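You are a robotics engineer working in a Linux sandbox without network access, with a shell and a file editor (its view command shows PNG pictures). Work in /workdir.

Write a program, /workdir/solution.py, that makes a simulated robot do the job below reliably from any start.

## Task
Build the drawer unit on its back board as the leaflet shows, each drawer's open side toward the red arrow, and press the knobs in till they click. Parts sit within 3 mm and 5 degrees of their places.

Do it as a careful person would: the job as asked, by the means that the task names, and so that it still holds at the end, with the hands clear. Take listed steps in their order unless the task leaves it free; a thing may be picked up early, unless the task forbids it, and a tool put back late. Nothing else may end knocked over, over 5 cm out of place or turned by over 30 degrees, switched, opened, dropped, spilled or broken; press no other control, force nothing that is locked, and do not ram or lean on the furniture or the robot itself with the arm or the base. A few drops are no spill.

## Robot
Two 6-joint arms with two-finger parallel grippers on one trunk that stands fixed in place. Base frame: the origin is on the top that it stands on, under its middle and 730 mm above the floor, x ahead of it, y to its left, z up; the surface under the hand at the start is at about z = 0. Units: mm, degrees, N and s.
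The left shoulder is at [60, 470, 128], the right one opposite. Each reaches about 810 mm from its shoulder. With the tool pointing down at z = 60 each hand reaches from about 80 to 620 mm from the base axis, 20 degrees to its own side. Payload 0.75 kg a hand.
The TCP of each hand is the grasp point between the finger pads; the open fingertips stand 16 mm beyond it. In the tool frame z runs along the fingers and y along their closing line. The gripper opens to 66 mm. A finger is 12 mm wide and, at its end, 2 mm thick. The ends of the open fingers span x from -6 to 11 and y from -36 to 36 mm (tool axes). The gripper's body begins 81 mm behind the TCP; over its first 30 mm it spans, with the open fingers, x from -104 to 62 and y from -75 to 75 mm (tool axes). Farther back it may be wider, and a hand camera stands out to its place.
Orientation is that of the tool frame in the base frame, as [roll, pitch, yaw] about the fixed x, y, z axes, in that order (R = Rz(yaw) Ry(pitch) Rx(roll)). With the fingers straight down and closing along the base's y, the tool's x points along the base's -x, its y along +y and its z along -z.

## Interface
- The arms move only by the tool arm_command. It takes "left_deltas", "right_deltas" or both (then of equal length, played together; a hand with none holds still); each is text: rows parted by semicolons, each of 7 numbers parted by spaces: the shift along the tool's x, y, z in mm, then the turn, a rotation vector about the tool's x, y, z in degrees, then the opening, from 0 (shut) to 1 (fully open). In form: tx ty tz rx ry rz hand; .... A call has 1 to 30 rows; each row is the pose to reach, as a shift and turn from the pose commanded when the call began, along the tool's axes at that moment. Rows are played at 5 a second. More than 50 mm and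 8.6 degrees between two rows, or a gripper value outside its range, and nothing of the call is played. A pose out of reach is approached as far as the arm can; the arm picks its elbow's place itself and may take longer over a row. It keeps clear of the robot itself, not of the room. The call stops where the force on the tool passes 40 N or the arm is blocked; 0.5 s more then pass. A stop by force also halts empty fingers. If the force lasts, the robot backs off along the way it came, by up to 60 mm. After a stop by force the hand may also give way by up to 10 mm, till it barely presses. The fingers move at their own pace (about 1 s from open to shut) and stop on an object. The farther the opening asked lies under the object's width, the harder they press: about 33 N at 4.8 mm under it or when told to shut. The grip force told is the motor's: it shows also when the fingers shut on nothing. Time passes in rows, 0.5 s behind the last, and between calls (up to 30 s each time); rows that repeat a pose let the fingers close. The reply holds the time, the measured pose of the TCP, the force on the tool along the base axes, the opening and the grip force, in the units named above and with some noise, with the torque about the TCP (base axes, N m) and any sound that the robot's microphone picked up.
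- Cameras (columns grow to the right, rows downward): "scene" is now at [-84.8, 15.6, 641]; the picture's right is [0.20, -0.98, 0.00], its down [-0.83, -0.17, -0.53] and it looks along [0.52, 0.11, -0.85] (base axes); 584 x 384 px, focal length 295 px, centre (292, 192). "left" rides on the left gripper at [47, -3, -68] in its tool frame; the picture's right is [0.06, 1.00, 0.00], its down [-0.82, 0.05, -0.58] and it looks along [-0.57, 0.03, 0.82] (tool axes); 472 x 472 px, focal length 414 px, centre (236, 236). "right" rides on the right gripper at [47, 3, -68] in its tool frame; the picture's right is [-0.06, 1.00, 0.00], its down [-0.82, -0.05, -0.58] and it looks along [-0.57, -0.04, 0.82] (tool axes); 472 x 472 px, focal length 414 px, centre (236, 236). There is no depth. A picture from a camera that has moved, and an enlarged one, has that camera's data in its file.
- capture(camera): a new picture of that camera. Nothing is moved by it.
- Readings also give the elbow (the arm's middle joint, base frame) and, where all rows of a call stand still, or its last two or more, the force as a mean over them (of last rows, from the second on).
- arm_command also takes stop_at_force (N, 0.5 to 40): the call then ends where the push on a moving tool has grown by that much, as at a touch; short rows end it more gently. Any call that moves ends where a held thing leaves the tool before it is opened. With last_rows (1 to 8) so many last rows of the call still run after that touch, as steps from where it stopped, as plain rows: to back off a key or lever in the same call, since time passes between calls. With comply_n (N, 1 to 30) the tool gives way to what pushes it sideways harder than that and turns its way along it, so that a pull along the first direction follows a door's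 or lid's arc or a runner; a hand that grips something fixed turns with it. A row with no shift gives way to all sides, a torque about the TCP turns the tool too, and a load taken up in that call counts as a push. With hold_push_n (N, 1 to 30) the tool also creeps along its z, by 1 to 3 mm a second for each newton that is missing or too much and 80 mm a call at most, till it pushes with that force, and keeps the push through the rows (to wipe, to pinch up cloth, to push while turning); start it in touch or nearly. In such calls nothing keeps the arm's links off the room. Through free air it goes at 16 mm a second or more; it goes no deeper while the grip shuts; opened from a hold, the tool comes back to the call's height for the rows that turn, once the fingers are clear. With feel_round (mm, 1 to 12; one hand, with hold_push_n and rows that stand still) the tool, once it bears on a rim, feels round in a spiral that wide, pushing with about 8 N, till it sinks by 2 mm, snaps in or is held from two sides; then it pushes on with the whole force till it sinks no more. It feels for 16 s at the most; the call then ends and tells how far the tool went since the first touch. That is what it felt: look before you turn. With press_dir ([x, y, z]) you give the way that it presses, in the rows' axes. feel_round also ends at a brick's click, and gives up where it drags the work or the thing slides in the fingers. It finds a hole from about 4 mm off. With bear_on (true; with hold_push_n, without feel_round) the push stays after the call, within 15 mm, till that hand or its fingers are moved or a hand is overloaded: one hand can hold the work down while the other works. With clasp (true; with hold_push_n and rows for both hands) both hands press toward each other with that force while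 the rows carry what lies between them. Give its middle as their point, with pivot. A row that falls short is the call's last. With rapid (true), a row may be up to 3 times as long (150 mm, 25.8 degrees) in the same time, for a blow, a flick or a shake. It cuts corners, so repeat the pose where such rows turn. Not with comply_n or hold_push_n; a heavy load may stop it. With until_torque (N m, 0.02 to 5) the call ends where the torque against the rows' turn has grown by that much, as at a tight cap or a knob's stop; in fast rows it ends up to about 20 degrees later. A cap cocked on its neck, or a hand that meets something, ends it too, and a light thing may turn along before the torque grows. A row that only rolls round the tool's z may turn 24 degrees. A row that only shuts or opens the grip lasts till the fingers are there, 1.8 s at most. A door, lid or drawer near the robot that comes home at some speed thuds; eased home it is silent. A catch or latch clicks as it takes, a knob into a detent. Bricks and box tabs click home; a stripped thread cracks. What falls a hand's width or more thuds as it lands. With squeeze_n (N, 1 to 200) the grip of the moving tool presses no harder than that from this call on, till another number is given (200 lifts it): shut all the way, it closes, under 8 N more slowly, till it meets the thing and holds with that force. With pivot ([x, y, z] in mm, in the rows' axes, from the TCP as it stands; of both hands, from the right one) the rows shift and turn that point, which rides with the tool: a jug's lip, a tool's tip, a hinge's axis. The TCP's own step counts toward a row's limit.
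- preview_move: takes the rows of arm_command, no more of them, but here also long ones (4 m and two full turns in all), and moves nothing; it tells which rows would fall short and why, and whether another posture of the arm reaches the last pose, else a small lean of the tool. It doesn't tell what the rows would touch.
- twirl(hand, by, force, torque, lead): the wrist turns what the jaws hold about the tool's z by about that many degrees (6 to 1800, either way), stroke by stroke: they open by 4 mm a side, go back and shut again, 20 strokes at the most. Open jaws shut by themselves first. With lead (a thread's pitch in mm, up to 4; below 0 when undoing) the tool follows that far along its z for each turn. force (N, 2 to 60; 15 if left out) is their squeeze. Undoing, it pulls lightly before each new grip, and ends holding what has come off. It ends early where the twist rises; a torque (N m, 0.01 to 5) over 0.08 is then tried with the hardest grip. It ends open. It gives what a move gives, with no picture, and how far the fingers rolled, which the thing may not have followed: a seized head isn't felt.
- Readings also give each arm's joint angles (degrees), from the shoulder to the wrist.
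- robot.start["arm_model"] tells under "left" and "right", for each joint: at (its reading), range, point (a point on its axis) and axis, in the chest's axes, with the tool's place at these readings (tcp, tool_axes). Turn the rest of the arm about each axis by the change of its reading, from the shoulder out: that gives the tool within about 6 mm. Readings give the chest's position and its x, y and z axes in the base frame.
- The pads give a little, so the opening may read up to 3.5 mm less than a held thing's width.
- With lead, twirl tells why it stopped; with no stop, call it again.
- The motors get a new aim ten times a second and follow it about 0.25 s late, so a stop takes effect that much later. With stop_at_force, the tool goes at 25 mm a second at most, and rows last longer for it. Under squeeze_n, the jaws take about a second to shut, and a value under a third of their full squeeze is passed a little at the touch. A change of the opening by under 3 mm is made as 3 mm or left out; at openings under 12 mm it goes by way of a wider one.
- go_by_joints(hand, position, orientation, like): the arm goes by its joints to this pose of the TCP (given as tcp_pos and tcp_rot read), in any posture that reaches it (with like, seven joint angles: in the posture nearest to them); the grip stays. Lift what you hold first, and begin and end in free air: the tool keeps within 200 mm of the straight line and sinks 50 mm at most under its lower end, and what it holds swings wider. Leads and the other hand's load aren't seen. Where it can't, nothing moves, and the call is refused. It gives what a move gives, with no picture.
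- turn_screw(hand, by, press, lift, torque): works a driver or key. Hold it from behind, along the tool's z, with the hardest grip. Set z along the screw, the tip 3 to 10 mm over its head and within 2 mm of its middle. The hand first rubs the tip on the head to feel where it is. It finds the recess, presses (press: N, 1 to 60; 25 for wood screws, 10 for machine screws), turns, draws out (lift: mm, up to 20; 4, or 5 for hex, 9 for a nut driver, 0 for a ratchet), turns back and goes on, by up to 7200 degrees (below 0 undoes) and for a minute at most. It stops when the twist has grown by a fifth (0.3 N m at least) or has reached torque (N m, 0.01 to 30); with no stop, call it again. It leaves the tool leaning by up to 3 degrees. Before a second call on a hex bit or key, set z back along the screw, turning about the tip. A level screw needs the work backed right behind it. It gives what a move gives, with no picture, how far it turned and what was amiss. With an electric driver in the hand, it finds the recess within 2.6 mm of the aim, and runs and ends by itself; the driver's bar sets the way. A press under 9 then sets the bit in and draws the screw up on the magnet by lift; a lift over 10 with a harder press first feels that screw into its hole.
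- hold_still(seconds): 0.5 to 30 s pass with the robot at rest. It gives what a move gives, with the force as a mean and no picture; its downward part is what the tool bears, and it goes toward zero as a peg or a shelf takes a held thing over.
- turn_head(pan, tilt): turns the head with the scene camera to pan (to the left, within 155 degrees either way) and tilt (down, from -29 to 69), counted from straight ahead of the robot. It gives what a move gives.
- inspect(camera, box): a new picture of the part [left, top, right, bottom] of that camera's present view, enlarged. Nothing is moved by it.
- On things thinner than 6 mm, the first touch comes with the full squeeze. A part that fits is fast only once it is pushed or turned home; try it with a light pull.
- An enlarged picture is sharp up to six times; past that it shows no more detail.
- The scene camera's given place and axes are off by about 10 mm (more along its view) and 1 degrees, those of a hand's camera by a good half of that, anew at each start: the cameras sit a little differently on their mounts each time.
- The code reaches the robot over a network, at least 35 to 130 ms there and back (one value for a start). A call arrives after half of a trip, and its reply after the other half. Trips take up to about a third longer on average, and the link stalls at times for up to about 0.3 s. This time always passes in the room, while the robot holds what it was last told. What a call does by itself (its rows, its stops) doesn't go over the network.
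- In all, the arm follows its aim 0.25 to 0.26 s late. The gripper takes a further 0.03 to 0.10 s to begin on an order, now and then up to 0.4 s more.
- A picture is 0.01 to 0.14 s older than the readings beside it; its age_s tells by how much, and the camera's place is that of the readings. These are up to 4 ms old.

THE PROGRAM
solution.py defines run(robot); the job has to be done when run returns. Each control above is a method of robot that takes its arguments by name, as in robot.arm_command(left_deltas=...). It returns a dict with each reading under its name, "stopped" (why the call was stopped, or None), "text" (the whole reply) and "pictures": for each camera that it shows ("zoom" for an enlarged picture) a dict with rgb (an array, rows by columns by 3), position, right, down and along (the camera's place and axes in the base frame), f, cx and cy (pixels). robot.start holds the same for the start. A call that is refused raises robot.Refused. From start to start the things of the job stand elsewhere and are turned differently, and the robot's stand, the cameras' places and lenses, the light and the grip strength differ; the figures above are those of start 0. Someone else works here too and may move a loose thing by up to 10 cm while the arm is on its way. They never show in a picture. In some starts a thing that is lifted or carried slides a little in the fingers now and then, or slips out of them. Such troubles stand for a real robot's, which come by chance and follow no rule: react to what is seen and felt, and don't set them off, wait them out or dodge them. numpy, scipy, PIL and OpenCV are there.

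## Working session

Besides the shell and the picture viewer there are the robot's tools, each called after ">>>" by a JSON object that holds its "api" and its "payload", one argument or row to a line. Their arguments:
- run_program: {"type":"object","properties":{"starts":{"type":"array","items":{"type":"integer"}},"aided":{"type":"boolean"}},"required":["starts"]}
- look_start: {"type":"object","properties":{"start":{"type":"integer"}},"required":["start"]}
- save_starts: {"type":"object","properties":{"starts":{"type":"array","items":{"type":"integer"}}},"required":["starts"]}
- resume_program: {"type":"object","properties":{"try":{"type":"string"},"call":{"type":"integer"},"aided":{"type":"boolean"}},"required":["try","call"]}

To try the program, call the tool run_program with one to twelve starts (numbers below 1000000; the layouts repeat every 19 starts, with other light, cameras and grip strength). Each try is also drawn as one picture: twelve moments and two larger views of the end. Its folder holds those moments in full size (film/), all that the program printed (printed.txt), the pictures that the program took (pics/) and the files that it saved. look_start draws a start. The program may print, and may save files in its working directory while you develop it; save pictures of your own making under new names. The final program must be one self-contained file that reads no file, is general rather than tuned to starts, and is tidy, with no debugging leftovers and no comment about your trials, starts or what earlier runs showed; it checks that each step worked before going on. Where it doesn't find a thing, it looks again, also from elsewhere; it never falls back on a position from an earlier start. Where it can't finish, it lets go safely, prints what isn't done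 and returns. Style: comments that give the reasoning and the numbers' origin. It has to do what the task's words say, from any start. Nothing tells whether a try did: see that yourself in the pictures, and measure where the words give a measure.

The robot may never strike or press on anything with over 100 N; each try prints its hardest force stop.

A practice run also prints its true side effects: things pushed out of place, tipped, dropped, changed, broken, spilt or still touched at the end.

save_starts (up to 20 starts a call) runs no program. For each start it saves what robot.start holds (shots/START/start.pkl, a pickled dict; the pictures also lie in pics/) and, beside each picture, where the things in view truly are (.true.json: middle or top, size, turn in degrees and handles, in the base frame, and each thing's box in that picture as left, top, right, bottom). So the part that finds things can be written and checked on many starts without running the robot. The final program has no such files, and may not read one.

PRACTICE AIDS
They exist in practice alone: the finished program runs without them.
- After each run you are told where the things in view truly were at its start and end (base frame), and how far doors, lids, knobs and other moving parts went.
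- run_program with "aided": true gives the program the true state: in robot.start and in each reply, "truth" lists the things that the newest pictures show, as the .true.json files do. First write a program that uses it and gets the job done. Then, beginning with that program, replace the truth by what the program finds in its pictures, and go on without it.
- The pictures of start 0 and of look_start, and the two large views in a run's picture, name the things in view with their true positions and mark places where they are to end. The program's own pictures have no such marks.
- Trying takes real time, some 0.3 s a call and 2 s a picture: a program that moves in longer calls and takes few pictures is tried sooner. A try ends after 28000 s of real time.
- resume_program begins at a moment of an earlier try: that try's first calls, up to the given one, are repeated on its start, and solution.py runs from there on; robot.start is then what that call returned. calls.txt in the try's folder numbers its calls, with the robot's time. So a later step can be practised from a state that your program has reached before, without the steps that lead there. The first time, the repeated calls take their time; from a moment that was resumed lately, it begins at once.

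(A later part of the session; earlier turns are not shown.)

```bash
cd /workdir; cat src/f_find.py src/g_kinds.py
```

```text
# ---------------------------------------------------------------- finding things in a picture
def best_of(view, shape, poses, others=()):
    """The share and pose of the best fit among some poses."""
    return max([settle(view, shape, T, others) for T in poses], key=lambda fit: fit[0], default=(0.0, None))


def inside(point, thing, margin=0.0):
    """Whether a point lies over a thing's footprint."""
    corners, local = thing.shape.corners(), apply(inv(thing.T), point)
    return ((local > corners.min(0) - margin) & (local < corners.max(0) + margin))[:2].all()


def find_drawers(view, others, wanted, closer):
    """Drawers that stand on their backs; closer(points) gives a better view. The hole tells a front's way round."""
    def free(T):
        return not any(inside(T[:3, 3], thing, 20 * (thing.name != "drawer")) for thing in others + drawers) \
            and not hidden(apply(T, [[0, 0, FRONT_TOP]]), view.T[:3, 3], others)[0]

    def either_way(view, poses):
        return best_of(view, DRAWER_FRONT, [T @ turn(z=yaw) for T in poses for yaw in (0, 180)])

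    drawers = []
    poses = search(view, DRAWER_FRONT, shift(280, -20), (320, 380), np.arange(0, 360, 12), 4, count=60, apart=30)
    for share, T in sorted((either_way(view, [T]) for T in list(filter(free, poses))[:20]), key=lambda fit: -fit[0])[:wanted + 4]:
        if len(drawers) < wanted and share > 0.5 and free(T):
            near = closer(apply(T, DRAWER.corners()))
            share, T = either_way(near, [T] + search(near, DRAWER_FRONT, T, (16, 16), np.arange(0, 360, 5), 2, count=2, apart=5))
            note('  front', share, T[:2, 3])
            if share > 0.72 and free(T) and settle(near, DRAWER, T, others + drawers, (2, 1.5))[0] > 0.65:
                drawers.append(Thing("drawer", DRAWER, T))
                drawers[-1].view = near
    for drawer in drawers:
        drawer.colour = shade(drawer.view, drawer, others + [each for each in drawers if each is not drawer])
        del drawer.view
    return drawers


def shade(view, drawer, others):
    """A front's colour, if clear, by its rim beside the pale wall under it. Glare can whiten the face, but not the rim."""
    ratios, eye = [], view.T[:3, 3]
    # Of the open side only the walls' edges show, so it serves only where no other side does.
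    for yaw, depth, along in ((90, 28.5, 19), (-90, 28.5, 19), (180, 23.5, 23), (0, 23.5, 26)):
        side = drawer.T @ turn(z=yaw)
        if unit(eye - apply(side, [0, 0, 82])) @ side[:3, 1] > 0.12 and (yaw or not ratios):
            rim, wall = (apply(side, [[x, y, z] for x in np.linspace(-along, along, 7 if yaw else 2)])
                         for y, z in ((depth + 2.1, 81), (depth + 0.1, 45)))
            free = ~hidden(wall, eye, others)
            ratios += list((view.colours(view.project(rim)).sum(1) / view.colours(view.project(wall)).sum(1))[free])
    ratio = np.median(ratios) if ratios else np.nan
    note('  shade', float(ratio))
    return "dark" if ratio < 0.62 else "pale" if ratio > 0.74 else None


def not_mat(view):
    red, green, blue = np.moveaxis(cv2.GaussianBlur(view.rgb, (0, 0), 1.5), -1, 0)
    return ((red > green - 3) & (red > blue - 3) & (red > 40)).astype(np.uint8)


def unexplained(view, things, blinds):
    """The pixels near wood that don't lie on the edge of a known thing; the leaflet's drawings count for little."""
    heed = cv2.dilate(not_mat(view), np.ones((9, 9))).astype(np.float32)
    for thing in things:
        if thing.name == "leaflet":
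            pixels = view.project([point for point in apply(thing.T, LEAFLET.cloud(30)) if apply(inv(view.T), point)[2] > 20])
            heed *= 1 - 0.7 * cv2.fillConvexPoly(np.zeros_like(heed), cv2.convexHull(pixels.astype(np.int32)), 1)
        points, _ = visible_edges(view, view.T, thing.shape, thing.T, [each for each in things + blinds if each is not thing], 1)
        for point in apply(thing.T, points):
            radius = 1.5 + 0.8 * view.f / np.linalg.norm(point - view.T[:3, 3])
            cv2.circle(heed, view.project(point).astype(int), round(radius), 0, -1)
    return heed


# A board comes to rest on the table, in the rack's slots, on its rails or on the unit.
UNIT_TOP = BACK_THICK + WALL_TOP
BOARD_FALLS = [(turn(x=angle), level) for level, angles in ((0, (-75, -60, -45, -30, 30, 45, 60, 75, 90)), (8, [0]),
                                                           (RAIL_TOP, range(-75, 91, 15)), (UNIT_TOP, [90])) for angle in angles]
DRAWER_FALLS = [(turn(*axis * angle), level) for level, angles in ((0, range(-75, 91, 15)), (UNIT_TOP, [90]))
                for angle in angles for axis in np.eye(3)[:2]]


def leaning(shape, neighbour, side, angle, foot, along, give):
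    """The pose of a board that leans on one in the rack, which gives way by some mm; foot: the height that it stands at."""
    (_, half, top), (_, thick, height), cos = shape.corners().max(0), neighbour.shape.corners().max(0), np.cos(np.radians(angle))
    foot -= neighbour.T[2, 3]
    below = min(top, (height - foot) / cos)
    return neighbour.T @ shift(along, side * (thick - give), foot + below * cos) @ turn(x=side * angle) @ shift(0, side * half, -below)


def fit_in_views(views, shape, place, spread, others):
    """The merit and the pose of a fit of place(x) to views, given as pairs of a view and what of the arms is in it."""
    @lru_cache(maxsize=1)
    def poses(*x):      # a hand's camera may be off by a millimetre or two
        errors = np.reshape((0, 0, 0) + x[len(spread):], (-1, 3))
        return [shift(*error) @ view.T for (view, _), error in zip(views, errors)], place(np.array(x[:len(spread)]))

    fit = Fit([(view, shape, lambda x, k=k: (poses(*x)[0][k], poses(*x)[1]), others + blinds)
               for k, (view, blinds) in enumerate(views)], spread + [1] * 3 * (len(views) - 1), (12, 9, 6, 4, 2.5, 1.5))
    return fit.merit * (fit.hits.sum() > 0.65 * max(100, fit.expected.sum())), poses(*fit.x)[1]


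def find_leaning(views, shape, point, others):
    """The best fit for a board that has fallen near a point and leans on one in the rack."""
    fits = [(0, None)]
    for board in (each for each in others if (each.name, each.shape) in RACK_ORDER):
        along, across, _ = apply(inv(board.T), point)
        side = np.sign(across)
        # Its foot is in a slot's mouth or on the rails; its neighbour stands, or leans by the play in its own slot.
        for *start, spin in product((12, 20, 28), (20, RAIL_TOP), (along - 8, along + 8), (0.5, 4.8), (0, 180)) if abs(across) < 60 else ():
            rest = [each for each in others if each is not board] + [Thing("", board.shape, board.T @ turn(x=0.7 * side * start[3]))]
            fits.append(fit_in_views(views, shape, lambda x: leaning(shape, board, side, *start + x[:4]) @ turn(z=spin + x[4]),
                                     [4, 1, 12, 1, 1], rest))
    return max(fits, key=lambda fit: fit[0])


def find_fallen(views, shape, rests, point, others):
    """The best fit for a thing that has come to rest within 17 cm of a point.

    rests: pairs of a tilt and the height of what it rests on. A plain block of the thing's size is tried with these,
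    all over the table; then the thing is fitted freely.
    """
    middle, half = (each[0, :, 0] for each in shape.extents())
    block = Shape().block(*half[:2], -half[2], half[2])

    def room(T, shape):
        points = apply(T, shape.cloud())
        return min(clearance(points, others), points[:, 2].min())

    spots = point * [1, 1, 0] + np.mgrid[-170:171:5, -170:171:5, :1].reshape(3, -1).T
    for view, blinds in views:
        view.heed = unexplained(view, others, blinds)
    poses = [flat(*point[:2], yaw, level - apply(tilt, block.corners())[:, 2].min()) @ tilt
             for tilt, level in rests for yaw in np.arange(0, 180, 7.5)]
    scores, starts = sum(scan(view, block, poses, spots - point * [1, 1, 0], 5, True) for view, _ in views), []
    for k, spot in zip(*np.unravel_index(np.argsort(-scores, axis=None)[:3000], scores.shape)):
        T = slid(poses[k], *(spots[spot] - point)[:2], 0)
        if len(starts) < 10 and room(T, block) > -7 and all(abs(apply(T, block.corners()) - apply(each, block.corners())).max() > 14 for each in starts):
            starts.append(T)
    # These lie up to 10 mm and 10 degrees off, which is more than a fit is sure to bridge among so many edges.
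    steps, closer = np.random.default_rng(0).normal(size=(2500, 6)), starts
    for size in (6, 4, 2.5):
        moves = np.array([from_step(size * step) for step in steps])
        closer = [likeliest([view for view, _ in views], Thing("", block, T), T @ moves, others, 1)[0] for T in closer]
    fits = [fit_in_views(views, shape, lambda x: T @ flip @ from_step(x) @ shift(*-middle), [10] * 6, others)
            for T in starts + closer for flip in (np.eye(4), turn(x=180), turn(y=180), turn(z=180))]
    fits = [(merit, T) for merit, T in fits if room(T, shape) > -4 and clearance(apply(T, [middle]), others) > 0]
    fits.append((0, None) if shape is DRAWER else find_leaning(views, shape, point, others))
    note('  fallen', round(fits[-1][0]), [round(fit[0]) for fit in sorted(fits, key=lambda fit: -fit[0]) if fit[0]][:12])
    return max(fits, key=lambda fit: fit[0])


def find_lean(view, wall, others):
    """By how much a side board leans outward; 0 if it is hidden."""
    fit = max((Fit([(view, SIDE_BOARD, lambda x: (view.T, wall.seat @ turn(x=x[0])), others)], [5], (4, 2.5, 1.5), [start])
               for start in (0, 3, 6, 9, -4)), key=lambda fit: fit.merit)
    note('  lean', fit.x, fit.hits, fit.expected)
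    return fit.x[0] * (fit.share > 0.7 and fit.hits[0] > 30)


def brass(rgb):
    """Brass is a far deeper yellow than any of the woods."""
    red, green, blue = np.moveaxis(rgb + 1.0, -1, 0)
    return (blue < 0.42 * red) & (green > 0.55 * red) & (green < 1.05 * red) & (red > 35)


def level_under(spot, things):
    """The height of the highest top over a spot of the table."""
    tops = [0.0]
    for thing in things:
        x, y, _ = apply(inv(thing.T), spot)
        tops += [thing.T[2, 3] + high[2] for low, high in thing.shape.boxes if low[0] < x < high[0] and low[1] < y < high[1]]
    return max(tops)


# How a knob may rest: the turn of its axis from upright, the height of its neck, and the share of its edges to be found.
# It lies on its head's side or tipped onto its peg; a fallen one may have its peg up, on something or in the air.
KNOB_RESTS = [(90, 9, 0.5), (70, 8.5, 0.65), (115, 12, 0.7), (140, 13, 0.7), (180, 11, 0.7)]


def find_knobs(view, others, blinds):
    """Knobs that stand in their strip's holes, or rest on the table, the strip or the unit."""
    found, pixel = [], np.linalg.norm(view.on_level(view.size / 2, 0) - view.T[:3, 3]) / view.f
    mask = brass(cv2.GaussianBlur(view.rgb, (0, 0), 1.0))
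    for (middle, area, _), level in product(blobs(mask, 50 / pixel ** 2), (0, 17, BACK_THICK + FRONT_TOP)):
        reach = [np.sqrt(area) * pixel * 0.6 + 4] * 2
        for tilt, height, least in KNOB_RESTS + [(0, 8, 0.5)] * (level == 17):
            spot = view.on_level(middle, level + height + 5 * (tilt == 0)) * [1, 1, 0]
            if abs(level_under(spot, others) - level) < 2:
                T, yaws = shift(*spot + [0, 0, level + height]) @ turn(y=-tilt), np.arange(0, 360, 15) if tilt % 180 else [0]
                for T in search(view, KNOB_ABOUT_NECK, T, reach, yaws, 1.5, count=4 if least == 0.5 else 2, apart=4):
                    share, T = settle(view, KNOB_ABOUT_NECK, T, others + blinds, (4, 2.5, 1.5))
                    if share > max(least, 0.7 * (level > 0 and tilt > 0)):
                        found.append((share - 0.3 * least, T @ shift(z=-15)))
    knobs = []
    for share, T in sorted(found, key=lambda f: -f[0]):
        if not any(same_knob(knob.T, T) for knob in knobs):
            knobs.append(Thing("knob", KNOB, T))
            knobs[-1].share = share
    return knobs


def same_knob(first, second):
    """Whether two poses have their heads, which are 18 mm thick, in one place."""
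    return np.linalg.norm(apply(first, [0, 0, 20]) - apply(second, [0, 0, 20])) < 16


# ---------------------------------------------------------------- how each kind of part is held and put in
class Grip(namedtuple("Grip", "cost T width opening cock", defaults=[0])):
    """T: the tool in the frame of the held part. cock: by how much the fingers stand askew to its faces before they shut."""

    @property
    def aim(self):
        return self.T @ shift(z=TIP / 2) @ turn(x=self.cock) @ shift(z=-TIP / 2) if self.cock else self.T


def grips(point, depth, width, gap, tilts, flips=(0, 180), cost=0.0, lean_cost=0.4):
    """Grips across a part's y, the fingertips `depth` beyond a point and open by `gap` on each side.

    Leaning the hand lengthens the arm's reach, but takes room: each degree off the first tilt has a cost.
    """
    return [Grip(cost + lean_cost * abs(tilt - tilts[0]),
                 shift(*point) @ turn(y=tilt) @ turn(z=flip) @ DOWN @ shift(*[0, 0, depth] - PAD),
                 width, min(width + 2 * gap, FULL_OPENING)) for tilt in tilts for flip in flips]


TILTS = (0, 10, -10, 20, -20, 30, -30, 40, -40)


def board_grips(thickness, top, depth, offsets):
    return [grip for x in offsets
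            for grip in grips((x, 0, top - depth), 0, thickness, 7, TILTS, cost=0.3 * (abs(x) - abs(offsets[0])))]


def board_rescues(half, top):
    """Grips for a board that has fallen: at its middle or a corner, deep or shallow, with the jaws wide or narrow.

    The hand is too broad to lie parallel to a board that lies on the rails. Its jaws are set round the edge askew
    instead, and turn the board as they shut.
    """
    sides = [(x, tilt) for x in (0, half[0] - 22) for tilt in (-20, 0, 20, 40, 55)] + [(half[0] - 22, 70)]
    return [Grip(cost + 0.6 * abs(cock) + 0.15 * abs(tilt) + 0.05 * x, grip.T, grip.width, grip.opening + 0.4 * abs(cock), cock)
            for (x, tilt), s, (depth, gap, cost), cock
            in product(sides, (1, -1), ((24, 7, 0), (13, 7, 12), (13, 3, 22)), (0, 12, -12, 24, -24, 35, -35, 44, -44)) if x or s > 0
            for grip in grips((s * x, 0, top - depth), 0, 2 * half[1], gap, (s * tilt,))]


# A drawer is held by its front: across its height, deep and with the jaws wide or, in a tight spot, less deep and narrow;
# else across its width.
DRAWER_TILTS = TILTS + (50, -50, 60, -60)
DRAWER_GRIPS = [grip._replace(T=turn(z=yaw) @ grip.T)
                for yaw, width, depth, gap, cost in ((0, 51, 18, 7.5, 0), (0, 51, 13, 7.5, 6), (0, 51, 13, 4, 12), (90, 61, 13, 2.5, 20))
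                for grip in grips((0, 0, FRONT_TOP - depth), 0, width, gap, DRAWER_TILTS, cost=cost)]
# One that has fallen may have to be laid elsewhere first: by its middle out of a tight spot, by its back if that is up.
DRAWER_RESCUES = [grip._replace(T=turn(z=yaw) @ grip.T)
                  for yaw, width, z, tilts in ((90, 57, 45, (90, -90, 70, -70)), (0, 47, 45, (90, -90)), (90, 57, 18, (135, -135, 150, -150)))
                  for grip in grips((0, 0, z), 0, width, 4.5, tilts, cost=60, lean_cost=0)]
DRAWER_RESTS = [np.eye(4)] + [shift(z=depth) @ turn(x=90) @ turn(z=yaw) @ shift(z=-44) for yaw, depth in ((0, 24.5), (180, 24.5), (90, 29.5), (-90, 29.5))]

# A knob that is held at 45 degrees to its axis can be taken lying and put in standing; the hand's camera is then on
# the side of the head, since the other side of the hand is too bulky to go near the table. The grips across it serve
# mainly to fetch a knob from a tight spot: by the head, by the neck, or end to end. The last are for one on its head.
KNOB_GRIPS = grips((0, 0, 20), 4.5, 18, 6, (45, 40, 50, 30, 15), (0,))
for gap, cost in ((6, 8), (3, 12)):
    KNOB_GRIPS += grips((0, 0, 20), 5, 18, gap, (90, 75, 105), cost=cost, lean_cost=0.1) \
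        + grips((0, 0, 2), 5, 12, gap, (90,), cost=cost + 10) + grips((0, 0, 13), 5, KNOB_TOP, gap, (90,), (90, -90), cost + 6)
KNOB_GRIPS += grips((0, 0, 18), 4, 18, 6, (135, 150, 120), cost=25)


class Kind:
    """A kind of part that goes straight down into a slot, cell or hole with half a millimetre of play.

    The arm is good to about 1 mm only. So the part is leant until one lower corner leads, that corner is dipped
    well inside the opening and drawn against its walls, and the part is righted about it while the walls guide it.
    An entry is a list of phases, with a fresh look after each, and a phase is a list of rows. A row is: that corner's
    shift along and across the part (from its place, outward) and its height over the rim; the roll and pitch; how far
    the other end trails across; the push along, across and up in N; where the push acts (1 at the corner, -1 at the
    other end); and the rows of time that the step takes.

    rim, pauses, drops: the heights over its seat at which the part enters, at which it is looked at on its way
    down, and from which it may be left to slide home where the fingers have no room to follow.
    """

    def __init__(self, name, shape, half, rim, entry, grips, pauses=(), drops=(0,), sides=(1, -1), rests=(), rescues=()):
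        self.name, self.shape, self.half, self.rim, self.entry = name, shape, half, rim, entry
        self.pauses, self.drops, self.top = pauses, drops, shape.corners()[:, 2].max()
        self.corners = [np.array([i * half[0], j * half[1], 0]) for i in (1, -1) for j in sides]
        self.rests = rests              # how it is set down on the table, the proper way first; a board goes in the rack
        self.grips = sorted(grips, key=lambda grip: grip.cost)
        self.rescues = sorted(grips + list(rescues) if rests else board_rescues(half, self.top), key=lambda grip: grip.cost)

    def step(self, target, corner, along, across, up, roll=0, pitch=0, trail=0, push=(0, 0, 0), where=0, rows=1):
        """The part's pose for an entry row, with the push, its point and the rows."""
        i, j = np.sign(corner[:2])
        T = target @ shift(*(corner + [i * along, j * across, self.rim + up])) \
            @ turn(z=i * j * np.degrees(trail / (2 * self.half[0]))) @ turn(y=i * pitch) @ turn(x=-j * roll) @ shift(*-corner)
        return T, target[:3, :3] @ (np.array(push) * [i, j, 1]), apply(T, corner * [where, 1, 1]), rows

    def level(self, height, push=(0, 0, -1), rows=1):
        """The row that holds the part straight over its seat."""
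        return 0, 0, height - self.rim, 0, 0, 0, push, 0, rows

    def height(self, offset):
        """How high the part's highest lower corner is, from its pose as seen from its seat."""
        return max(apply(offset, [corner, -corner])[:, 2].max() for corner in self.corners)

    def fault(self, phase, offset, corner):
        """0 if a phase of the entry has worked; else by how much to shift it along, outward, at the next try."""
        along, across, up = (apply(offset, corner) - corner) * [*np.sign(corner[:2]), 1] - [0, 0, self.rim]
        if phase < len(self.entry) - 1:
            # The corner has stayed on top of the wall, or has gone down beside the notch and on past it.
            return 1.3 if along < -2.7 or up < -1.2 and across > 2.2 else -1.3 * (up > -1.2)
        return 0.8 * (self.height(offset) > self.rim - 2.5)        # the other end has stayed on top

    def alike(self, T):
        """The poses that look the same as T. A lying knob may be gripped aslant, to keep one finger off a wall."""
        if self.shape in (SIDE_BOARD, CROSS_BOARD):
            return [T, T @ shift(z=self.top) @ turn(y=180)]
        if self.shape is not KNOB:
            return [T]
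        if abs(T[2, 2]) > 0.9:
            return [T @ turn(z=spin) for spin in range(0, 360, 30)]
        upward = T @ turn(z=np.degrees(np.arctan2(T[2, 1], T[2, 0])))
        return [upward @ turn(z=spin) for spin in (0, 20, -20)]


# Rolled by 12 degrees, a 12 mm board wedges 3.6 mm deep in its groove, with both lower edges under the rim.
GROOVE_ENTRY = [[(-5, -4.5, 4, 12, 4, 0, (0, 0, 0), 1, 3),
                 (-5, -4, -2.5, 12, 4, 0, (0, 0, -1), 1, 3),
                 (-4, 0, -3.5, 10, 4, 0, (0, 1.2, -2), 1, 3),
                 (-3, 0, -4.5, 0, 4, 0, (0, 1.2, -2), 1, 5),
                 (0, 0, -4.5, 0, 3.5, 0, (1, 1.2, -2), 1, 3),
                 (0, 0, -6, 0, 0, 0, (1, 0.8, -2), 1, 5),
                 (0, 0, -8, 0, 0, 0, (0.3, 0, -4), 0, 3),
                 (0, 0, -8, 0, 0, 0, (0, 0, -4), 0, 2)]]


def slot_entry(half, rim):
    """Back into the rack, whose slots are open at the ends; `rim` is the one that the rows count from."""
    return [[(0, -aside * half, SLOT_DEPTH + up - rim, roll, 0, 0, push, 0, rows) for aside, up, roll, push, rows in phase] for phase in
            (((0.8, 4, 12, (0, 0, 0), 2), (0.8, -2.5, 12, (0, 0, 0), 4), (0, -3.5, 10, (0, 1.2, -1), 4),
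              (0, -4.5, 0, (0, 1.2, -1.5), 6), (0, -6, 0, (0, -0.6, -1.5), 3)),
             ((0, -SLOT_DEPTH, 0, (0, 0, -1), 6), (0, -SLOT_DEPTH, 0, (0, 0, -1), 2)))]


def notch_entry(half, roll, pitch, out, push):
    """Into two notches, one end after the other; between them the leading end goes `out` and presses by `push`.

    The first touch swivels a long board between the pads, so it is looked at again before the other end goes down.
    """
    # Where it is pushed outward, the corner starts farther in, and is rolled less so as to slide freely in its notch.
    aside, inset, eased, deep = 0.75 * half + 0.3, 1.4 + 0.7 * push, roll - 3 * push, 2.7 + push
    # The corner is dipped without a push, since in free air a newton moves the soft arm by 3 to 4 mm.
    return [[(-inset, -aside, 3, roll, pitch, 0, (0, 0, 0), 1, 2),
             (-inset, -aside, -3, roll, pitch, 0, (0, 0, 0), 1, 4),
             (-1.4, -aside / 2, -deep, roll, pitch, 0, (0.3 * push, 0.2, -0.7), 1, 2),
             (push - 1.4, 0, -deep, eased, pitch, 0, (push, 1, -1), 1, 3)],
            [(out, 0, -deep, eased, pitch * 0.6, aside * 0.7, (push, 0.7, -0.7), 1, 3),
             (out, 0, -2.7, eased, 0.3, aside * 0.7, (push, 0.7, -1), 0.3, 3),
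             (out, 0, -2.7, eased, -0.2, 0, (push, 1.3, -1.5), -0.3, 3),
             (out, 0, -4, 0, 0, 0, (push, 1, -1.5), 0, 6)]
            + [(out / 2, 0, -6, 0, 0, 0, (push, side, -1), -0.4, 3) for side in (-1, 1)]
            + [(0, 0, -9, 0, 0, 0, (0, 0, -0.5), 0, 3)]]


# Leant by 10 degrees both ways, a drawer's other corners stay 3 mm over the rim while the first is drawn to the walls.
CELL_ENTRY = [[(-3, -3, 4, 10, 9, 0, (0, 0, 0), 1, 3),
               (-3, -3, -5.5, 10, 9, 0, (0, 0, 0), 1, 3),
               (0, 0, -5.5, 10, 9, 0, (0.9, 0.9, 0), 1, 4),
               (0, 0, -5.5, 9, 8, 0, (0.9, 0.9, 0), 1, 2),
               (0, 0, -6.5, 0, 0, 0, (0.8, 0.8, -0.5), 1, 7),
               (0.5, 0.5, -11, 0, 0, 0, (0, 0, -0.5), 0, 3)]]

# A hole is countersunk, so a peg finds it by itself from 2 mm off; it is drawn round a small circle to find it from more.
HOLE_ENTRY = [[(0, 0, 2, 0, 0, 0, (0, 0, 0), 0, 3), (0, 0, -3, 0, 0, 0, (0, 0, -1), 0, 3)]
              + [(0, 0, -4, 0, 0, 0, (x, y, -2), 0, 1) for x, y in ((1, 0), (0, 1), (-1, 0), (0, -1), (1, 0))]
              + [(0, 0, -6, 0, 0, 0, (0, 0, -3), 0, 4)]]

# A side board leans outward at a touch, so what goes between the two is shifted by a third of a notch's depth;
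# the cross boards stand fast. These lead with their inner edge, since a push outward would tip a side board.
SIDES = Kind("side board", SIDE_BOARD, (71, 6), GROOVE_DEPTH, GROOVE_ENTRY, board_grips(12, 83, 32, (0, 14, -14, 28, -28, 42, -42)))
CROSSES = Kind("cross board", CROSS_BOARD, (96.5, 6), 83, notch_entry(6, 12, 3.5, 1.2, 0),
               board_grips(12, 83, 32, (0, 20, -20)), (45, 25), (0, 5), sides=(1,))
LONGS = Kind("long divider", LONG_DIVIDER, (96.5, 3), WALL_TOP, notch_entry(3, 15, 3.5, 1.2, 0),
             board_grips(6, 75, 32, (0,)), (40, 20), (0, 8, 16))
# A short divider's slot meets the long one's 37 mm over its seat. It is held over that slot, since a push beside it
# tips the whole frame, and so has to be let go before the fingers come down on the long divider.
SHORTS = Kind("short divider", SHORT_DIVIDER, (54.5, 3), WALL_TOP, notch_entry(3, 15, 5, 0, 0.9),
              board_grips(6, 75, 24, (0,)), (41, 32.5), (27, 31))
# A drawer is let go while the fingers are still clear of its neighbours' fronts, and slides down by itself.
DRAWERS = Kind("drawer", DRAWER, (28.5, 23.5), WALL_TOP, CELL_ENTRY, DRAWER_GRIPS, drops=(6, 12, 18, 24),
               rests=DRAWER_RESTS, rescues=DRAWER_RESCUES)
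KNOBS = Kind("knob", KNOB, (3, 3), PEG, HOLE_ENTRY, KNOB_GRIPS, drops=(0, 3), sides=(1,), rests=[LYING])
KINDS = {kind.name: kind for kind in (SIDES, CROSSES, LONGS, SHORTS, DRAWERS, KNOBS)}

# The back board is drawn over the table by a strip between a groove and its edge, with one finger in the groove.
BACK_GRIPS = [grip._replace(T=turn(z=yaw) @ grip.T)
              for yaw, inner, outer, aside in ((0, 63.25, 105, 60), (180, 63.25, 80, 60), (90, 105.25, 115, 30), (-90, 105.25, 115, 30))
              for x in (0, aside, -aside)
              for grip in grips((x, (inner + outer) / 2, -5), 0, outer - inner, 3.5, TILTS[:7], cost=0.1 * abs(x))]

# The leaflet's steps 2 to 7. Each place comes with all the ways round in which a part may take it.
Step = namedtuple("Step", "kind places colour", defaults=[None])
CELLS = [("dark" if (column + row) % 2 == 0 else "pale", shift(64 * (column - 1), 27 - 54 * row))
         for row in (0, 1) for column in (0, 1, 2)]
STEPS = [Step(SIDES, [flat(s * SIDE_X, 0, 90 * s, -GROOVE_DEPTH)]) for s in (1, -1)] \
    + [Step(CROSSES, [flat(0, s * CROSS_Y, 90 + 90 * s, -GROOVE_DEPTH)]) for s in (1, -1)] \
    + [Step(LONGS, [flat(0, 0, yaw) for yaw in (0, 180)])] \
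    + [Step(SHORTS, [flat(s * DIVIDER_X, 0, yaw) for yaw in (90, -90)]) for s in (1, -1)] \
    + [Step(DRAWERS, [cell], colour) for colour, cell in CELLS] \
    + [Step(KNOBS, KNOBS.alike(cell @ shift(0, HOLE_Y, FRONT_TOP - PEG))) for _, cell in CELLS]
```

```bash
cd /workdir; cat src/h_survey.py; cat src/z_run.py; cat exp.py devrec.py
```

```text
# ---------------------------------------------------------------- knowing what is where
def region(x, y, z):
    return np.array([[i, j, k] for i in x for j in y for k in z], float)


class Bench(Rig):
    """Finds the things on the table, and finds them again when they have been moved."""

    def __init__(self, robot):
        super().__init__(robot)
        self.unit, self.walls, self.done, self.todo = None, [], [], list(STEPS)
        self.lost = []                      # the parts that have got away, where they were last seen
        self.left_at = None                 # the arm and the place where the present step's part may have been let go

    def holder(self):
        return next((arm for arm in self.arms if arm.held), None)

    def named(self, name):
        return [thing for thing in self.things if thing.name == name]

    def nearest_arm(self, point):
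        return min((arm for arm in self.arms if not arm.held), key=lambda arm: np.linalg.norm(point - arm.shoulder))

    def left_over(self, kind, colour=None):
        """How many parts of a kind are still to be taken up."""
        return sum(step.kind is kind and colour in (None, step.colour) for step in self.todo[bool(self.holder() or self.left_at):])

    def missing(self, kind):
        return max(0, self.left_over(kind) - len(self.named(kind.name)))

    def prepare(self):
        self.robot.turn_head(pan=0, tilt=58)
        for arm in self.arms[::-1]:
            self.park(arm)
        self.scene = View(self.robot.capture(camera="scene")["pictures"]["scene"])
        self.find_back_board()
        self.find_fixtures()
        self.find_drawers()
        strip = self.named("strip")[0].T[:3, 3]
        drawers = np.mean([each.T[:3, 3] for each in self.named("drawer")] + [strip] * 3, axis=0)
        self.learn(self.right, [drawers + [0, 0, 30], strip + [0, -60, 0]])
        self.learn(self.left, [apply(self.unit.T, [0, 12, 0]), self.named("cross board")[0].T[:3, 3] + [40, 0, 50]])
        self.find_drawers()

    def find_back_board(self):
        """Finds the back board, and by its known size the scene camera's true height and lean."""
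        for T in search(self.scene, BACK_BOARD, flat(290, 50, 0, BACK_THICK), (240, 380), np.arange(0, 360, 6), 7, count=3):
            view = self.scene_view(apply(T, BACK_BOARD.corners()), margin=12)
            T = settle(view, BACK_BOARD, T, reaches=(16, 12, 8, 5))[1]
            fit = Fit([(view, BACK_BOARD, lambda x: (view.T @ from_step(x), T), ())], [10, 10, 20, 1.5, 1.5, 1.5],
                      (10, 7, 4, 2.5, 1.5))
            note('back board', fit.share, T[:2, 3], heading(T), fit.x)
            if fit.share > 0.75:
                self.scene.T = view.T @ from_step(fit.x)
                self.unit = Thing("unit", BACK_BOARD, T)
                self.things.append(self.unit)
                return
        raise Trouble("the back board isn't to be seen")

    def find_fixtures(self):
        for name, shape, T, reach in (("rack", RACK, shift(330, 330), (150, 270)),
                                      ("leaflet", LEAFLET, shift(520, 50) @ LEAFLET_LEAN, (90, 280)),
                                      ("tray", TRAY, shift(330, -420), (120, 220)),
                                      ("strip", STRIP, shift(330, -250), (120, 220))):
            poses = search(self.scene, shape, T, reach, np.arange(-9, 9.1, 1.5), 4, count=3, apart=15)
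            share, T = best_of(self.scene, shape, poses)
            if share > 0.5 and name != "leaflet":
                share, T = settle(self.scene_view(apply(T, shape.corners()), margin=6), shape, T)
            note(name, share, T[:2, 3], heading(T))
            if share > 0.5 and name == "rack":
                self.things += [Thing(name, RAILS, T)] + [Thing(*board, T @ place) for board, place in zip(RACK_ORDER, RACK_PLACES)]
            elif share > 0.5:
                self.things.append(Thing(name, shape, T))

    def look_from(self, arm, point, turned, height):
        """Brings a hand's camera over a point; gives whether there is room and reach for that."""
        tool = self.looking_at(arm, point, turned, height)
        q = arm.reach(tool)
        if q is None or arm.stretch(tool) > FULL_STRETCH - 10 or self.room(arm, q, FULL_OPENING) < 25:
            return False
        self.park(self.other(arm))
        arm.aim_opening = FULL_OPENING
        self.travel(arm, tool)
        return True

    def learn(self, arm, points):
        """Calibrates an arm: it looks at the first point from three sides, and once at each further one."""
        for point, wanted in zip(points, range(3, 9)):
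            for turned in (0, 60, -60, 30, -30, 90, -90):
                if len(arm.sightings) < wanted and self.look_from(arm, point, turned, 200):
                    self.sight(arm)
        if len(arm.sightings) < 2:
            raise Trouble("the %s hand's camera doesn't find the things" % arm.side)

    def still_there(self, thing):
        """Looks for a thing where it was; gives whether it was found."""
        view, others = self.scene_view(thing.corners, margin=8), self.besides(thing) + self.left.blinds + self.right.blinds
        share, T = max((settle(view, thing.shape, thing.T, others, reaches) for reaches in ((4, 2.5, 1.5), (10, 7, 4, 2.5, 1.5))),
                       key=lambda fit: fit[0])
        note('again', thing.name, share, to_step(inv(thing.T) @ T))
        if share > 0.7:
            thing.T = T
        return share > 0.7

    def find_unit(self):
        """Looks for the unit where it was, and up to 12 cm round there."""
        unit = self.unit
        if not self.still_there(unit):
            view = self.scene_view(unit.corners, margin=60)
            share, T = best_of(view, unit.shape, search(view, unit.shape, unit.T, (120, 120), np.arange(-60, 61, 4), 4, 3, 12))
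            if share < 0.4:
                raise Trouble("the unit isn't to be seen")
            view = self.scene_view(apply(T, unit.shape.corners()), margin=8)
            unit.T = settle(view, unit.shape, T, self.besides(unit), (8, 5, 3, 1.5))[1]

    def find_part(self, part):
        """Looks round where a board or a drawer was, from the head and from above; gives whether it was found."""
        for arm in self.arms:
            self.park(arm)
        point = part.corners.mean(0) * [1, 1, 0] + [0, 0, 30]
        views = [(self.scene_view(point + region((-170, 170), (-170, 170), (-30, 60))), self.left.blinds + self.right.blinds)]
        arm = self.nearest_arm(point)
        for turns in ((0, 30, -30), (80, 110, 50), (-80, -110, -50)):
            if any(self.look_from(arm, point, turned, height) for height in (230, 180) for turned in turns):
                views.append((self.hand_view(arm), arm.blinds))
            merit, T = find_fallen(views, part.shape, DRAWER_FALLS if part.shape is DRAWER else BOARD_FALLS, point, self.things)
            if merit > 15:      # a chance fit to other things' edges reaches about 10
                break
        if merit < 4:
            return False
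        part.T, part.fallen = T, part.shape is not DRAWER or lean(T) > 4 or abs(T[2, 3]) > 5
        if not part.fallen:
            part.T = flat(*T[:2, 3], heading(T))
            part.colour = shade(views[0][0], part, self.things + views[0][1]) or part.colour
        note('found', part.name, part.T[:3, 3], lean(T), part.colour)
        self.things.append(part)
        return True

    def find_drawers(self):
        """While some are missing: the whole table, then its quarters, enlarged more, and then through the hands' cameras."""
        quarters = [(x, y) for x in ((-20, 310), (230, 570)) for y in ((-330, 30), (-50, 300))]
        for x, y in [((-20, 570), (-250, 250))] + quarters:
            if self.missing(DRAWERS):
                for arm in self.arms:
                    self.park(arm)
                view = self.scene_view(region(x, y, (0, 90)))
                self.things += find_drawers(view, list(self.things), self.missing(DRAWERS), self.scene_view)
        for point in region((150, 300, 450), (-170, 0, 170), [FRONT_TOP]):
            arm = self.nearest_arm(point)
            if self.missing(DRAWERS) and arm.sightings and any(self.look_from(arm, point, 0, height) for height in (260, 200)):
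                view = self.hand_view(arm)
                self.things += find_drawers(view, self.things + arm.blinds, self.missing(DRAWERS), lambda points: view)
        # Where one colour is complete, those whose colour isn't clear have the other.
        for colour, rest in (("dark", "pale"), ("pale", "dark")):
            if sum(each.colour == colour for each in self.named("drawer")) == self.left_over(DRAWERS, colour):
                for each in self.named("drawer"):
                    each.colour = each.colour or rest
        note('drawers', [(d.T[:2, 3].round(), round(heading(d.T)), d.colour) for d in self.named("drawer")])

    def find_knobs(self):
        """The scene camera shows where there is brass; a hand's camera, from near by, how each knob lies."""
        self.things = self.besides(*self.named("knob"))
        for arm in self.arms:
            self.park(arm)
        strip, points = self.named("strip")[0].T, []
        for corners in (apply(strip, region((-150, 190), (-120, 30), (0, 30))), region((40, 560), (-350, 400), (0, 30))):
            view = self.scene_view(corners)
            least = 60 * (view.f / 750) ** 2        # a quarter of a knob's head
            points += [view.on_level(middle, 15) for middle, _, _ in blobs(brass(cv2.GaussianBlur(view.rgb, (0, 0), 0.7)), least)]
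        points = [(point, 90) for point in points if not any(inside(point, each, 3) for each in self.things if each.name in ("tray", "unit"))]
        # Then where the scene camera can't see them: behind the strip, and round where one has fallen.
        points += [(point, 90) for point in apply(strip, [[x, -35, 15] for x in (-110, 0, 110)])]
        points += [(part.T[:3, 3] * [1, 1, 0] + [x, y, 15], 200) for part in self.lost if part.shape is KNOB
                   for x, y in ((0, 0), (110, 0), (-110, 0), (0, 110), (0, -110))]
        note('brass', [np.round(point[:2]).tolist() for point, _ in points])
        looked = []
        for point, height in points:
            if not self.missing(KNOBS):
                break
            if any(inside(point, each, 3) for each in self.named("knob")) or any(np.linalg.norm(point - each) < 25 for each in looked):
                continue
            looked.append(point)
            arm = self.nearest_arm(point)
            if any(self.look_from(arm, point, turned, height + more) for more in (0, 80) for turned in (0, 90, -90)):
                for knob in find_knobs(self.hand_view(arm), self.besides(*self.named("knob")), arm.blinds):
                    if not any(same_knob(knob.T, each.T) for each in self.named("knob")):
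                        note('  knob', knob.T[:3, 3], knob.T[:3, 2], knob.share)
                        self.things.append(knob)

    def lose(self, thing):
        self.things = self.besides(thing)
        self.lost.append(thing)

    def find_lost(self):
        self.lost = [part for part in self.lost
                     if part.shape is KNOB or self.missing(KINDS[part.name]) and not self.find_part(part)]
        for arm in self.arms:
            self.park(arm)

    def survey(self):
        """Looks at all that may have been moved. Knobs are looked for when they are needed."""
        for arm in self.arms:
            self.park(arm)
        self.find_unit()
        self.things = self.besides(*self.named("knob"))
        parts = [thing for thing in self.things if thing.name in KINDS]
        self.find_lost()        # first, since what has fallen may hide the others
        # A board in the rack may be hidden by one that has fallen, but can't have gone far.
        moved = [part for part in parts if not self.still_there(part) and (part.fallen or part.shape is DRAWER)]
        for part in moved:
            self.lose(part)
        if moved:
            self.find_lost()
        self.find_drawers()


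def run(robot):
    job = Job(robot)
    try:
        job.prepare()
        while job.todo:
            job.persist(job.next_step)
        job.persist(job.finish)
        print("The drawer unit is built.")
    except Trouble as trouble:
        left = Counter(step.kind.name for step in job.todo)
        print("Not finished, since %s. Not put in: %s." % (trouble, ", ".join("%d x %s" % (n, name) for name, n in left.items()) or "nothing"))
        try:
            job.give_up()
        except Trouble as trouble:
            print("The hands could not be cleared, since %s." % trouble)
def go(robot):
    job=Job(robot); job.prepare(); checkpoint(robot,'ready',job); rest(robot,job)
def rest(robot,job):
    try:
        while job.todo:
            job.persist(job.next_step); checkpoint(robot,'s%d'%(len(job.done)-1),job)
        job.persist(job.finish)
        print('ALL DONE')
    except Trouble as e:
        print('FAILED',e); job.give_up()


# ---- development only
import pickle, time, os, traceback
np.set_printoptions(suppress=True, linewidth=170, precision=2)
class Rec:
    def __init__(s, robot):
        s.r = robot; s.start = robot.start; s.Refused = robot.Refused; s.log = []; s.n = 0; s.t = robot.start.get('t', 0); s.truth = robot.start.get('truth')
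    def __getattr__(s, name):
        f = getattr(s.__dict__['r'], name)
        def g(**k):
            s.n += 1
            r = f(**k); s.t = r.get('t', s.t)
            if r.get('truth'): s.truth = r['truth']
            s.log.append((s.n, name, k, {a: b for a, b in r.items() if a != 'pictures'}))
            return r
        return g
    def save(s): pickle.dump(s.log, open('calls.pkl', 'wb')); pickle.dump(dict(s.start), open('start.pkl', 'wb'))
def truth_things(robot):
    t = robot.truth
    if isinstance(t, dict): t = t.get('things', t.get('scene'))
    return t
import sys, types
def _register():
    if __name__ not in sys.modules or not hasattr(sys.modules[__name__], 'Rig'):
        m = types.ModuleType(__name__); m.__dict__.update(globals()); sys.modules[__name__] = m
def checkpoint(robot, name, state):
    _register(); names = {id(v): k for k, v in globals().items() if isinstance(v, (Shape, Kind))}
    class P(pickle.Pickler):
        def persistent_id(s, o):
            if isinstance(o, Rec): return 'robot'
            return names.get(id(o))
        def reducer_override(s, o):
            if isinstance(o, View):
                d = dict(o.__dict__); d['maps'] = {}; d['rgb'] = d['rgb'].astype(np.uint8)
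                return (_mkview, (d,))
            return NotImplemented
    with open('ck_%03d_%s.pkl' % (robot.n + getattr(robot, 'n0', 0) if False else robot.n, name), 'wb') as f: P(f).dump(state)
    note('checkpoint', name, 'after call', robot.n, 't', robot.t)
def _mkview(d):
    v = View.__new__(View); v.__dict__.update(d); v.rgb = v.rgb.astype(np.float32); return v
def restore(robot, path):
    class U(pickle.Unpickler):
        def persistent_load(s, k): return robot if k == 'robot' else globals()[k]
        def find_class(s, m, n): return globals()[n] if n in globals() and not m.startswith(('numpy', 'builtins', 'scipy')) else super().find_class(m, n)
    robot.n = int(os.path.basename(path).split('_')[1])
    return U(open(path, 'rb')).load()
def upgrade(job):
    """Brings a checkpoint of run 023 up to date."""
    if not hasattr(job, 'walls'):
        job.walls = [Wall(job.unit, p) for k, p in job.done[:2]]; job.things += job.walls
        job.unit.shape = Shape().add(BACK_BOARD)
        for k, p in job.done[2:]: job.unit.shape.add(k.shape, p)
    return job
def run(robot):
    robot = Rec(robot); t0 = time.time()
    try: go(robot)
    except Exception as e: note(traceback.format_exc()); print(repr(e))
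    robot.save(); print('real %.0f sim %.0f calls %d' % (time.time() - t0, robot.t, robot.n))
def note(*a):
    with open('notes.txt', 'a') as f: print(*[('%.2f' % x if isinstance(x, float) else x) for x in a], file=f)
```

```bash
cd /workdir; cat src/i_plan.py
```

```text
# ---------------------------------------------------------------- choosing the arm, the grip and the way
Way = namedtuple("Way", "cost arm thing T grip spot", defaults=[None] * 5)      # T: the thing's pose that the grip is for


# Where the wrist is, in the unit's frame, as the side boards, the cross boards and the short dividers enter.
WORK_WRISTS = np.array([[s * x, t * y, z] for x, y, z in ((SIDE_X, 0, 270), (0, CROSS_Y, 350), (DIVIDER_X, 26, 350))
                        for s in (1, -1) for t in (1, -1)])
BETWEEN_FINGERS = region([PAD[0]], np.linspace(-0.5, 0.5, 9), (TIP - 1, 0))     # y in parts of the opening


def cheapest(ways):
    return min(ways, key=lambda way: way[0])


def drawn_back(tool, by=48.0):
    return tool @ shift(z=-by)


class Planner(Bench):
    def __init__(self, robot):
        super().__init__(robot)
        self.mistrust = Counter()           # extra costs for the grips that have gone wrong

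    def effort(self, arm, tools, opening, least_room=1.0):
        """How awkward the worst of some tool poses is: near the arm's limits, or near things. Infinite if one is impossible."""
        if not all(arm.in_range(tool) for tool in tools):
            return np.inf
        worst = 0.0
        for tool in tools:
            q = arm.reach(tool)
            awkward = np.inf if q is None else arm.awkwardness(q, tool)
            room = -np.inf if awkward == np.inf else self.room(arm, q, opening)
            if room < least_room:
                return np.inf
            worst = max(worst, awkward + 4 * max(0, 5 - room))
        return worst

    def lifted(self, arm, shape, T, grip):
        """The tool pose that holds a thing over T, clear of all on the table; leant toward the arm if its reach needs it."""
        top = max(thing.corners[:, 2].max() for thing in self.things if thing.name not in ("pole", "leaflet"))
        axis = unit(np.cross(UP, arm.shoulder - T[:3, 3]))
        for tilt in range(0, 26, 5):
            leant = pose(T[:3, 3], (turn(*axis * tilt) @ T)[:3, :3])
            tool = shift(z=max(0.0, top + 26 - apply(leant, shape.corners())[:, 2].min())) @ leant @ grip
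            if arm.stretch(tool) < FULL_STRETCH - 20 and (lean(tool) > 150 or arm.reach(shift(z=15) @ tool) is not None):
                break
        return tool

    def pick_effort(self, arm, kind, T, grip):
        """The effort to take a thing up at T, or to set it down there."""
        tool = T @ grip.aim
        effort = self.effort(arm, [tool, drawn_back(tool)], grip.opening, -0.5 if grip.cock else 1)     # the boxes are generous
        if effort == np.inf:
            return effort
        middle = apply(T, kind.shape.corners()).mean(0)
        others = [thing for thing in self.things if np.linalg.norm(thing.corners.mean(0) - middle) > 3]
        if clearance(apply(tool, BETWEEN_FINGERS * [1, grip.opening, 1]), others) < 1:
            return np.inf
        return max(effort, self.effort(arm, [self.lifted(arm, kind.shape, tool @ inv(grip.T), grip.T)], grip.width))

    def put_ways(self, arm, step, grip):
        """The effort, place, leading corner and height of letting go of each way to put in a part that is held so."""
        kind, ways = step.kind, [(np.inf, None, None, None)]
        for place in step.places:
            target, end = self.unit.T @ place, (np.inf, None)
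            for drop in kind.drops:
                last, cost = shift(z=drop) @ target @ grip.T, 0.7 * (drop - kind.drops[0])
                if cost < end[0]:
                    end = cheapest([end, (cost + self.effort(arm, [last, drawn_back(last)], grip.width + 8), drop)])
            for corner in kind.corners[:1 if kind is KNOBS else 4] if end[0] < np.inf else ():
                poses = [kind.step(target, corner, *row)[0] for phase in kind.entry for row in phase]
                if all(arm.in_range(T @ grip.T) for T in poses):
                    tools = [poses[0] @ grip.T, self.lifted(arm, kind.shape, poses[0], grip.T), shift(z=kind.rim) @ target @ grip.T]
                    # The end that is farther from the fingers leads best: it gives way and so doesn't wedge.
                    cost = 2 * (np.sign(corner[0]) * grip.T[0, 3] > 15)
                    # A drawer is drawn against a divider rather than against a side board, which would lean.
                    cost += 10 * (kind is DRAWERS and abs(apply(place, corner)[0]) > 2 * DIVIDER_X)
                    ways.append((end[0] + cost + self.effort(arm, tools, grip.width), place, corner, end[1]))
        return sorted(ways, key=lambda way: way[0])

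    def best_grip(self, arm, kind, T, onward, limit=np.inf, grips=None):
        """The cheapest way to take up a part at T, if any costs under the limit; onward(k) is the effort of the rest."""
        best, poses = Way(limit), kind.alike(T)
        for k, grip in enumerate(grips or kind.grips):
            cost = grip.cost + self.mistrust[arm.side, id(grip)]
            for each in poses:
                if cost < best.cost and lean(each @ grip.aim) > 95:
                    pick = cost + self.pick_effort(arm, kind, each, grip)
                    if pick < best.cost:
                        best = cheapest([best, Way(pick + onward(k), arm, None, each, grip)])
        return best

    def strain(self, T):
        """By how many mm the left wrist, upright over the places of a unit at T, is beyond its easy range."""
        arm = self.left
        wrists = apply(inv(arm.base) @ T, WORK_WRISTS) - arm.points[1]
        inward = np.radians(WAIST_LIMIT - 5 + arm.offsets[0])
        return max(0.0, -(wrists[:, :2] @ [np.sin(inward), np.cos(inward)]).min(), np.linalg.norm(wrists, axis=1).max() - 565)

    def better_place(self):
        """The way to draw the back board to where the left arm, which alone reaches the rack, can work all over it."""
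        T, others, cloud = self.unit.T, self.besides(self.unit), BACK_BOARD.cloud()
        room = min(20, clearance(apply(T, cloud), others) - 1)
        # A move that the task would not even call out of place, under 5 cm and 30 degrees, is preferred.
        moves = sorted((self.strain(slid(T, x, y, yaw)) + 0.15 * np.hypot(x, y) + 0.3 * abs(yaw) + 30 * (np.hypot(x, y) > 45), x, y, yaw)
                       for x in range(-120, 121, 10) for y in range(-120, 121, 10) for yaw in range(-24, 25, 8))
        for cost, *move in moves:
            if cost > self.strain(T) - 12:
                return Way(np.inf)
            if all(clearance(apply(slid(T, *np.multiply(move, part)), cloud), others) > min(room, 20 * part) for part in (1, 0.75, 0.5, 0.25)):
                spot, best = slid(T, *move), Way(np.inf)
                for arm, grip in ((arm, grip) for grip in BACK_GRIPS for arm in self.arms):
                    # The board follows best where it is drawn from in front, as a cart is.
                    cost = grip.cost - 10 * unit(spot[:2, 3] - T[:2, 3]) @ unit((T @ grip.T)[:2, 3] - T[:2, 3])
                    for self.unit.T in (T, spot) if cost < best.cost else ():
                        tool = self.unit.T @ grip.T
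                        cost += self.effort(arm, [tool, drawn_back(tool)], grip.opening)
                    self.unit.T = T
                    best = cheapest([best, Way(cost, arm, self.unit, T, grip, spot)])
                if best.arm:
                    return best
        return Way(np.inf)

    def spots(self, kind, rest, thing=None):
        """Ways to set a thing down on a free part of the table, those that both arms reach best first."""
        radius = np.ptp(apply(rest, kind.shape.corners()), axis=0)[:2].max() / 2 + 14
        disc = np.array([[r * np.cos(a), r * np.sin(a), 8] for a in np.arange(12) * np.pi / 6 for r in (radius, radius / 2)])
        spots = [np.array([x, y, 0]) for x in range(110, 480, 35) for y in range(-245, 260, 35)]
        # Within 230 mm of the base, a point midway between the arms needs their waists turned in too far.
        spots.sort(key=lambda spot: max(np.linalg.norm(spot - arm.shoulder) for arm in self.arms) + max(0, 230 - spot[0]) / 3)
        others = self.besides(thing)
        return [flat(*spot[:2], yaw) @ rest for spot in spots if clearance(spot + disc, others) > 15 for yaw in range(0, 360, 30)]

    def slots(self, kind):
        """The ways to put a board back in the rack."""
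        rack = self.named("rack")[0].T
        slots = [rack @ place @ shift(x) @ turn(z=yaw) for (_, board), place in zip(RACK_ORDER, RACK_PLACES) for yaw in (0, 180)
                 for x in (0, 46 - kind.half[0], kind.half[0] - 46) if board.corners()[:, 1].max() == kind.half[1]]
        return [slot for slot in slots if clearance(apply(slot, kind.shape.cloud()), self.besides(*self.named("rack"))) > 12]

    def free_spot(self, arm, kind, grip):
        """The effort and the pose to set down a thing that is held so."""
        best, grip = (np.inf, None), grip._replace(opening=min(grip.opening, grip.width + 12), cock=0)
        if not kind.rests:
            return cheapest([best] + [(self.pick_effort(arm, kind, slot, grip), slot) for slot in self.slots(kind) if lean(grip.T) > 85])
        for cost, rest in zip([0] + [60] * len(kind.rests), kind.rests):
            for count, spot in enumerate(self.spots(kind, rest) if lean(rest @ grip.T) > 115 and cost < best[0] else ()):
                if best[0] < cost + count / 12:         # the longer the search, the less it asks
                    break
                effort = cost + self.pick_effort(arm, kind, spot, grip)
                # It is laid on its side only where a hand can stand it up next.
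                if effort < best[0] and (not cost or any(self.best_grip(each, kind, spot, lambda k: 0, 70).arm for each in self.arms)):
                    best = effort, spot
        return best

    def rescue(self, kind, thing):
        """The way to set a fallen thing on a free spot, which may be where it lies now."""
        @lru_cache(maxsize=None)
        def spot(arm, k):
            self.things.remove(thing)
            found = self.free_spot(arm, kind, kind.rescues[k])
            self.things.append(thing)
            return found

        way = cheapest([self.best_grip(arm, kind, thing.T, lambda k: spot(arm, k)[0], grips=kind.rescues) for arm in self.arms])
        if way.arm:
            k = [grip is way.grip for grip in kind.rescues].index(True)
            way = way._replace(cost=way.cost + 100, thing=thing, spot=spot(way.arm, k)[1])
        return way

    def plan(self, step, things):
        """The cheapest way to bring one of the things to a step's place. With a spot, it is first set down there."""
        kind = step.kind

        @lru_cache(maxsize=None)
        def put(arm, k):
            return self.put_ways(arm, step, kind.grips[k])[0][0]

        def straight(T, limit):
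            best = Way(limit)
            for arm in self.arms:
                best = cheapest([best, self.best_grip(arm, kind, T, lambda k: put(arm, k), best.cost)])
            return best

        # A fallen drawer's way round is sure only once it stands again.
        best, fallen = Way(np.inf), [thing for thing in things if thing.fallen]
        things = [thing for thing in things if not (thing.fallen and kind is DRAWERS)]
        for thing in things:
            best = cheapest([best, straight(thing.T, best.cost)._replace(thing=thing)])
        # Setting a thing down on the way is worth it only where the straight way is very awkward.
        detour = 35
        if kind in (DRAWERS, KNOBS) and best.cost > detour:
            firsts = [self.best_grip(arm, kind, thing.T, lambda k: 0)._replace(thing=thing) for thing in things for arm in self.arms]
            for first in sorted(firsts, key=lambda way: way.cost):
                for count, spot in enumerate(self.spots(kind, kind.rests[0], first.thing) if detour + first.cost < best.cost else ()):
                    if best.cost < detour + first.cost + count / 12:        # the longer the search, the less it asks
                        break
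                    later = straight(spot, best.cost - detour - first.cost)
                    if later.arm:
                        way = self.best_grip(first.arm, kind, first.thing.T, lambda k: detour + later.cost
                                             + self.pick_effort(first.arm, kind, spot, kind.grips[k]), best.cost)
                        best = cheapest([best, way._replace(thing=first.thing, spot=spot)])
                if best.spot is not None:
                    break
        return best if best.arm else cheapest([best] + [self.rescue(kind, thing) for thing in fallen])

    def choose(self):
        """The way to do one of the steps of the kind that is due; that step becomes the first on the list."""
        kind, best, chosen = self.todo[0].kind, Way(np.inf), 0
        for k, step in enumerate(self.todo):
            if step.kind is kind and best.cost > 70:
                way = self.plan(step, [thing for thing in self.named(kind.name) if thing.colour == step.colour])
                if way.cost < best.cost:
                    best, chosen = way, k
        self.todo.insert(0, self.todo.pop(chosen))
        return best
```

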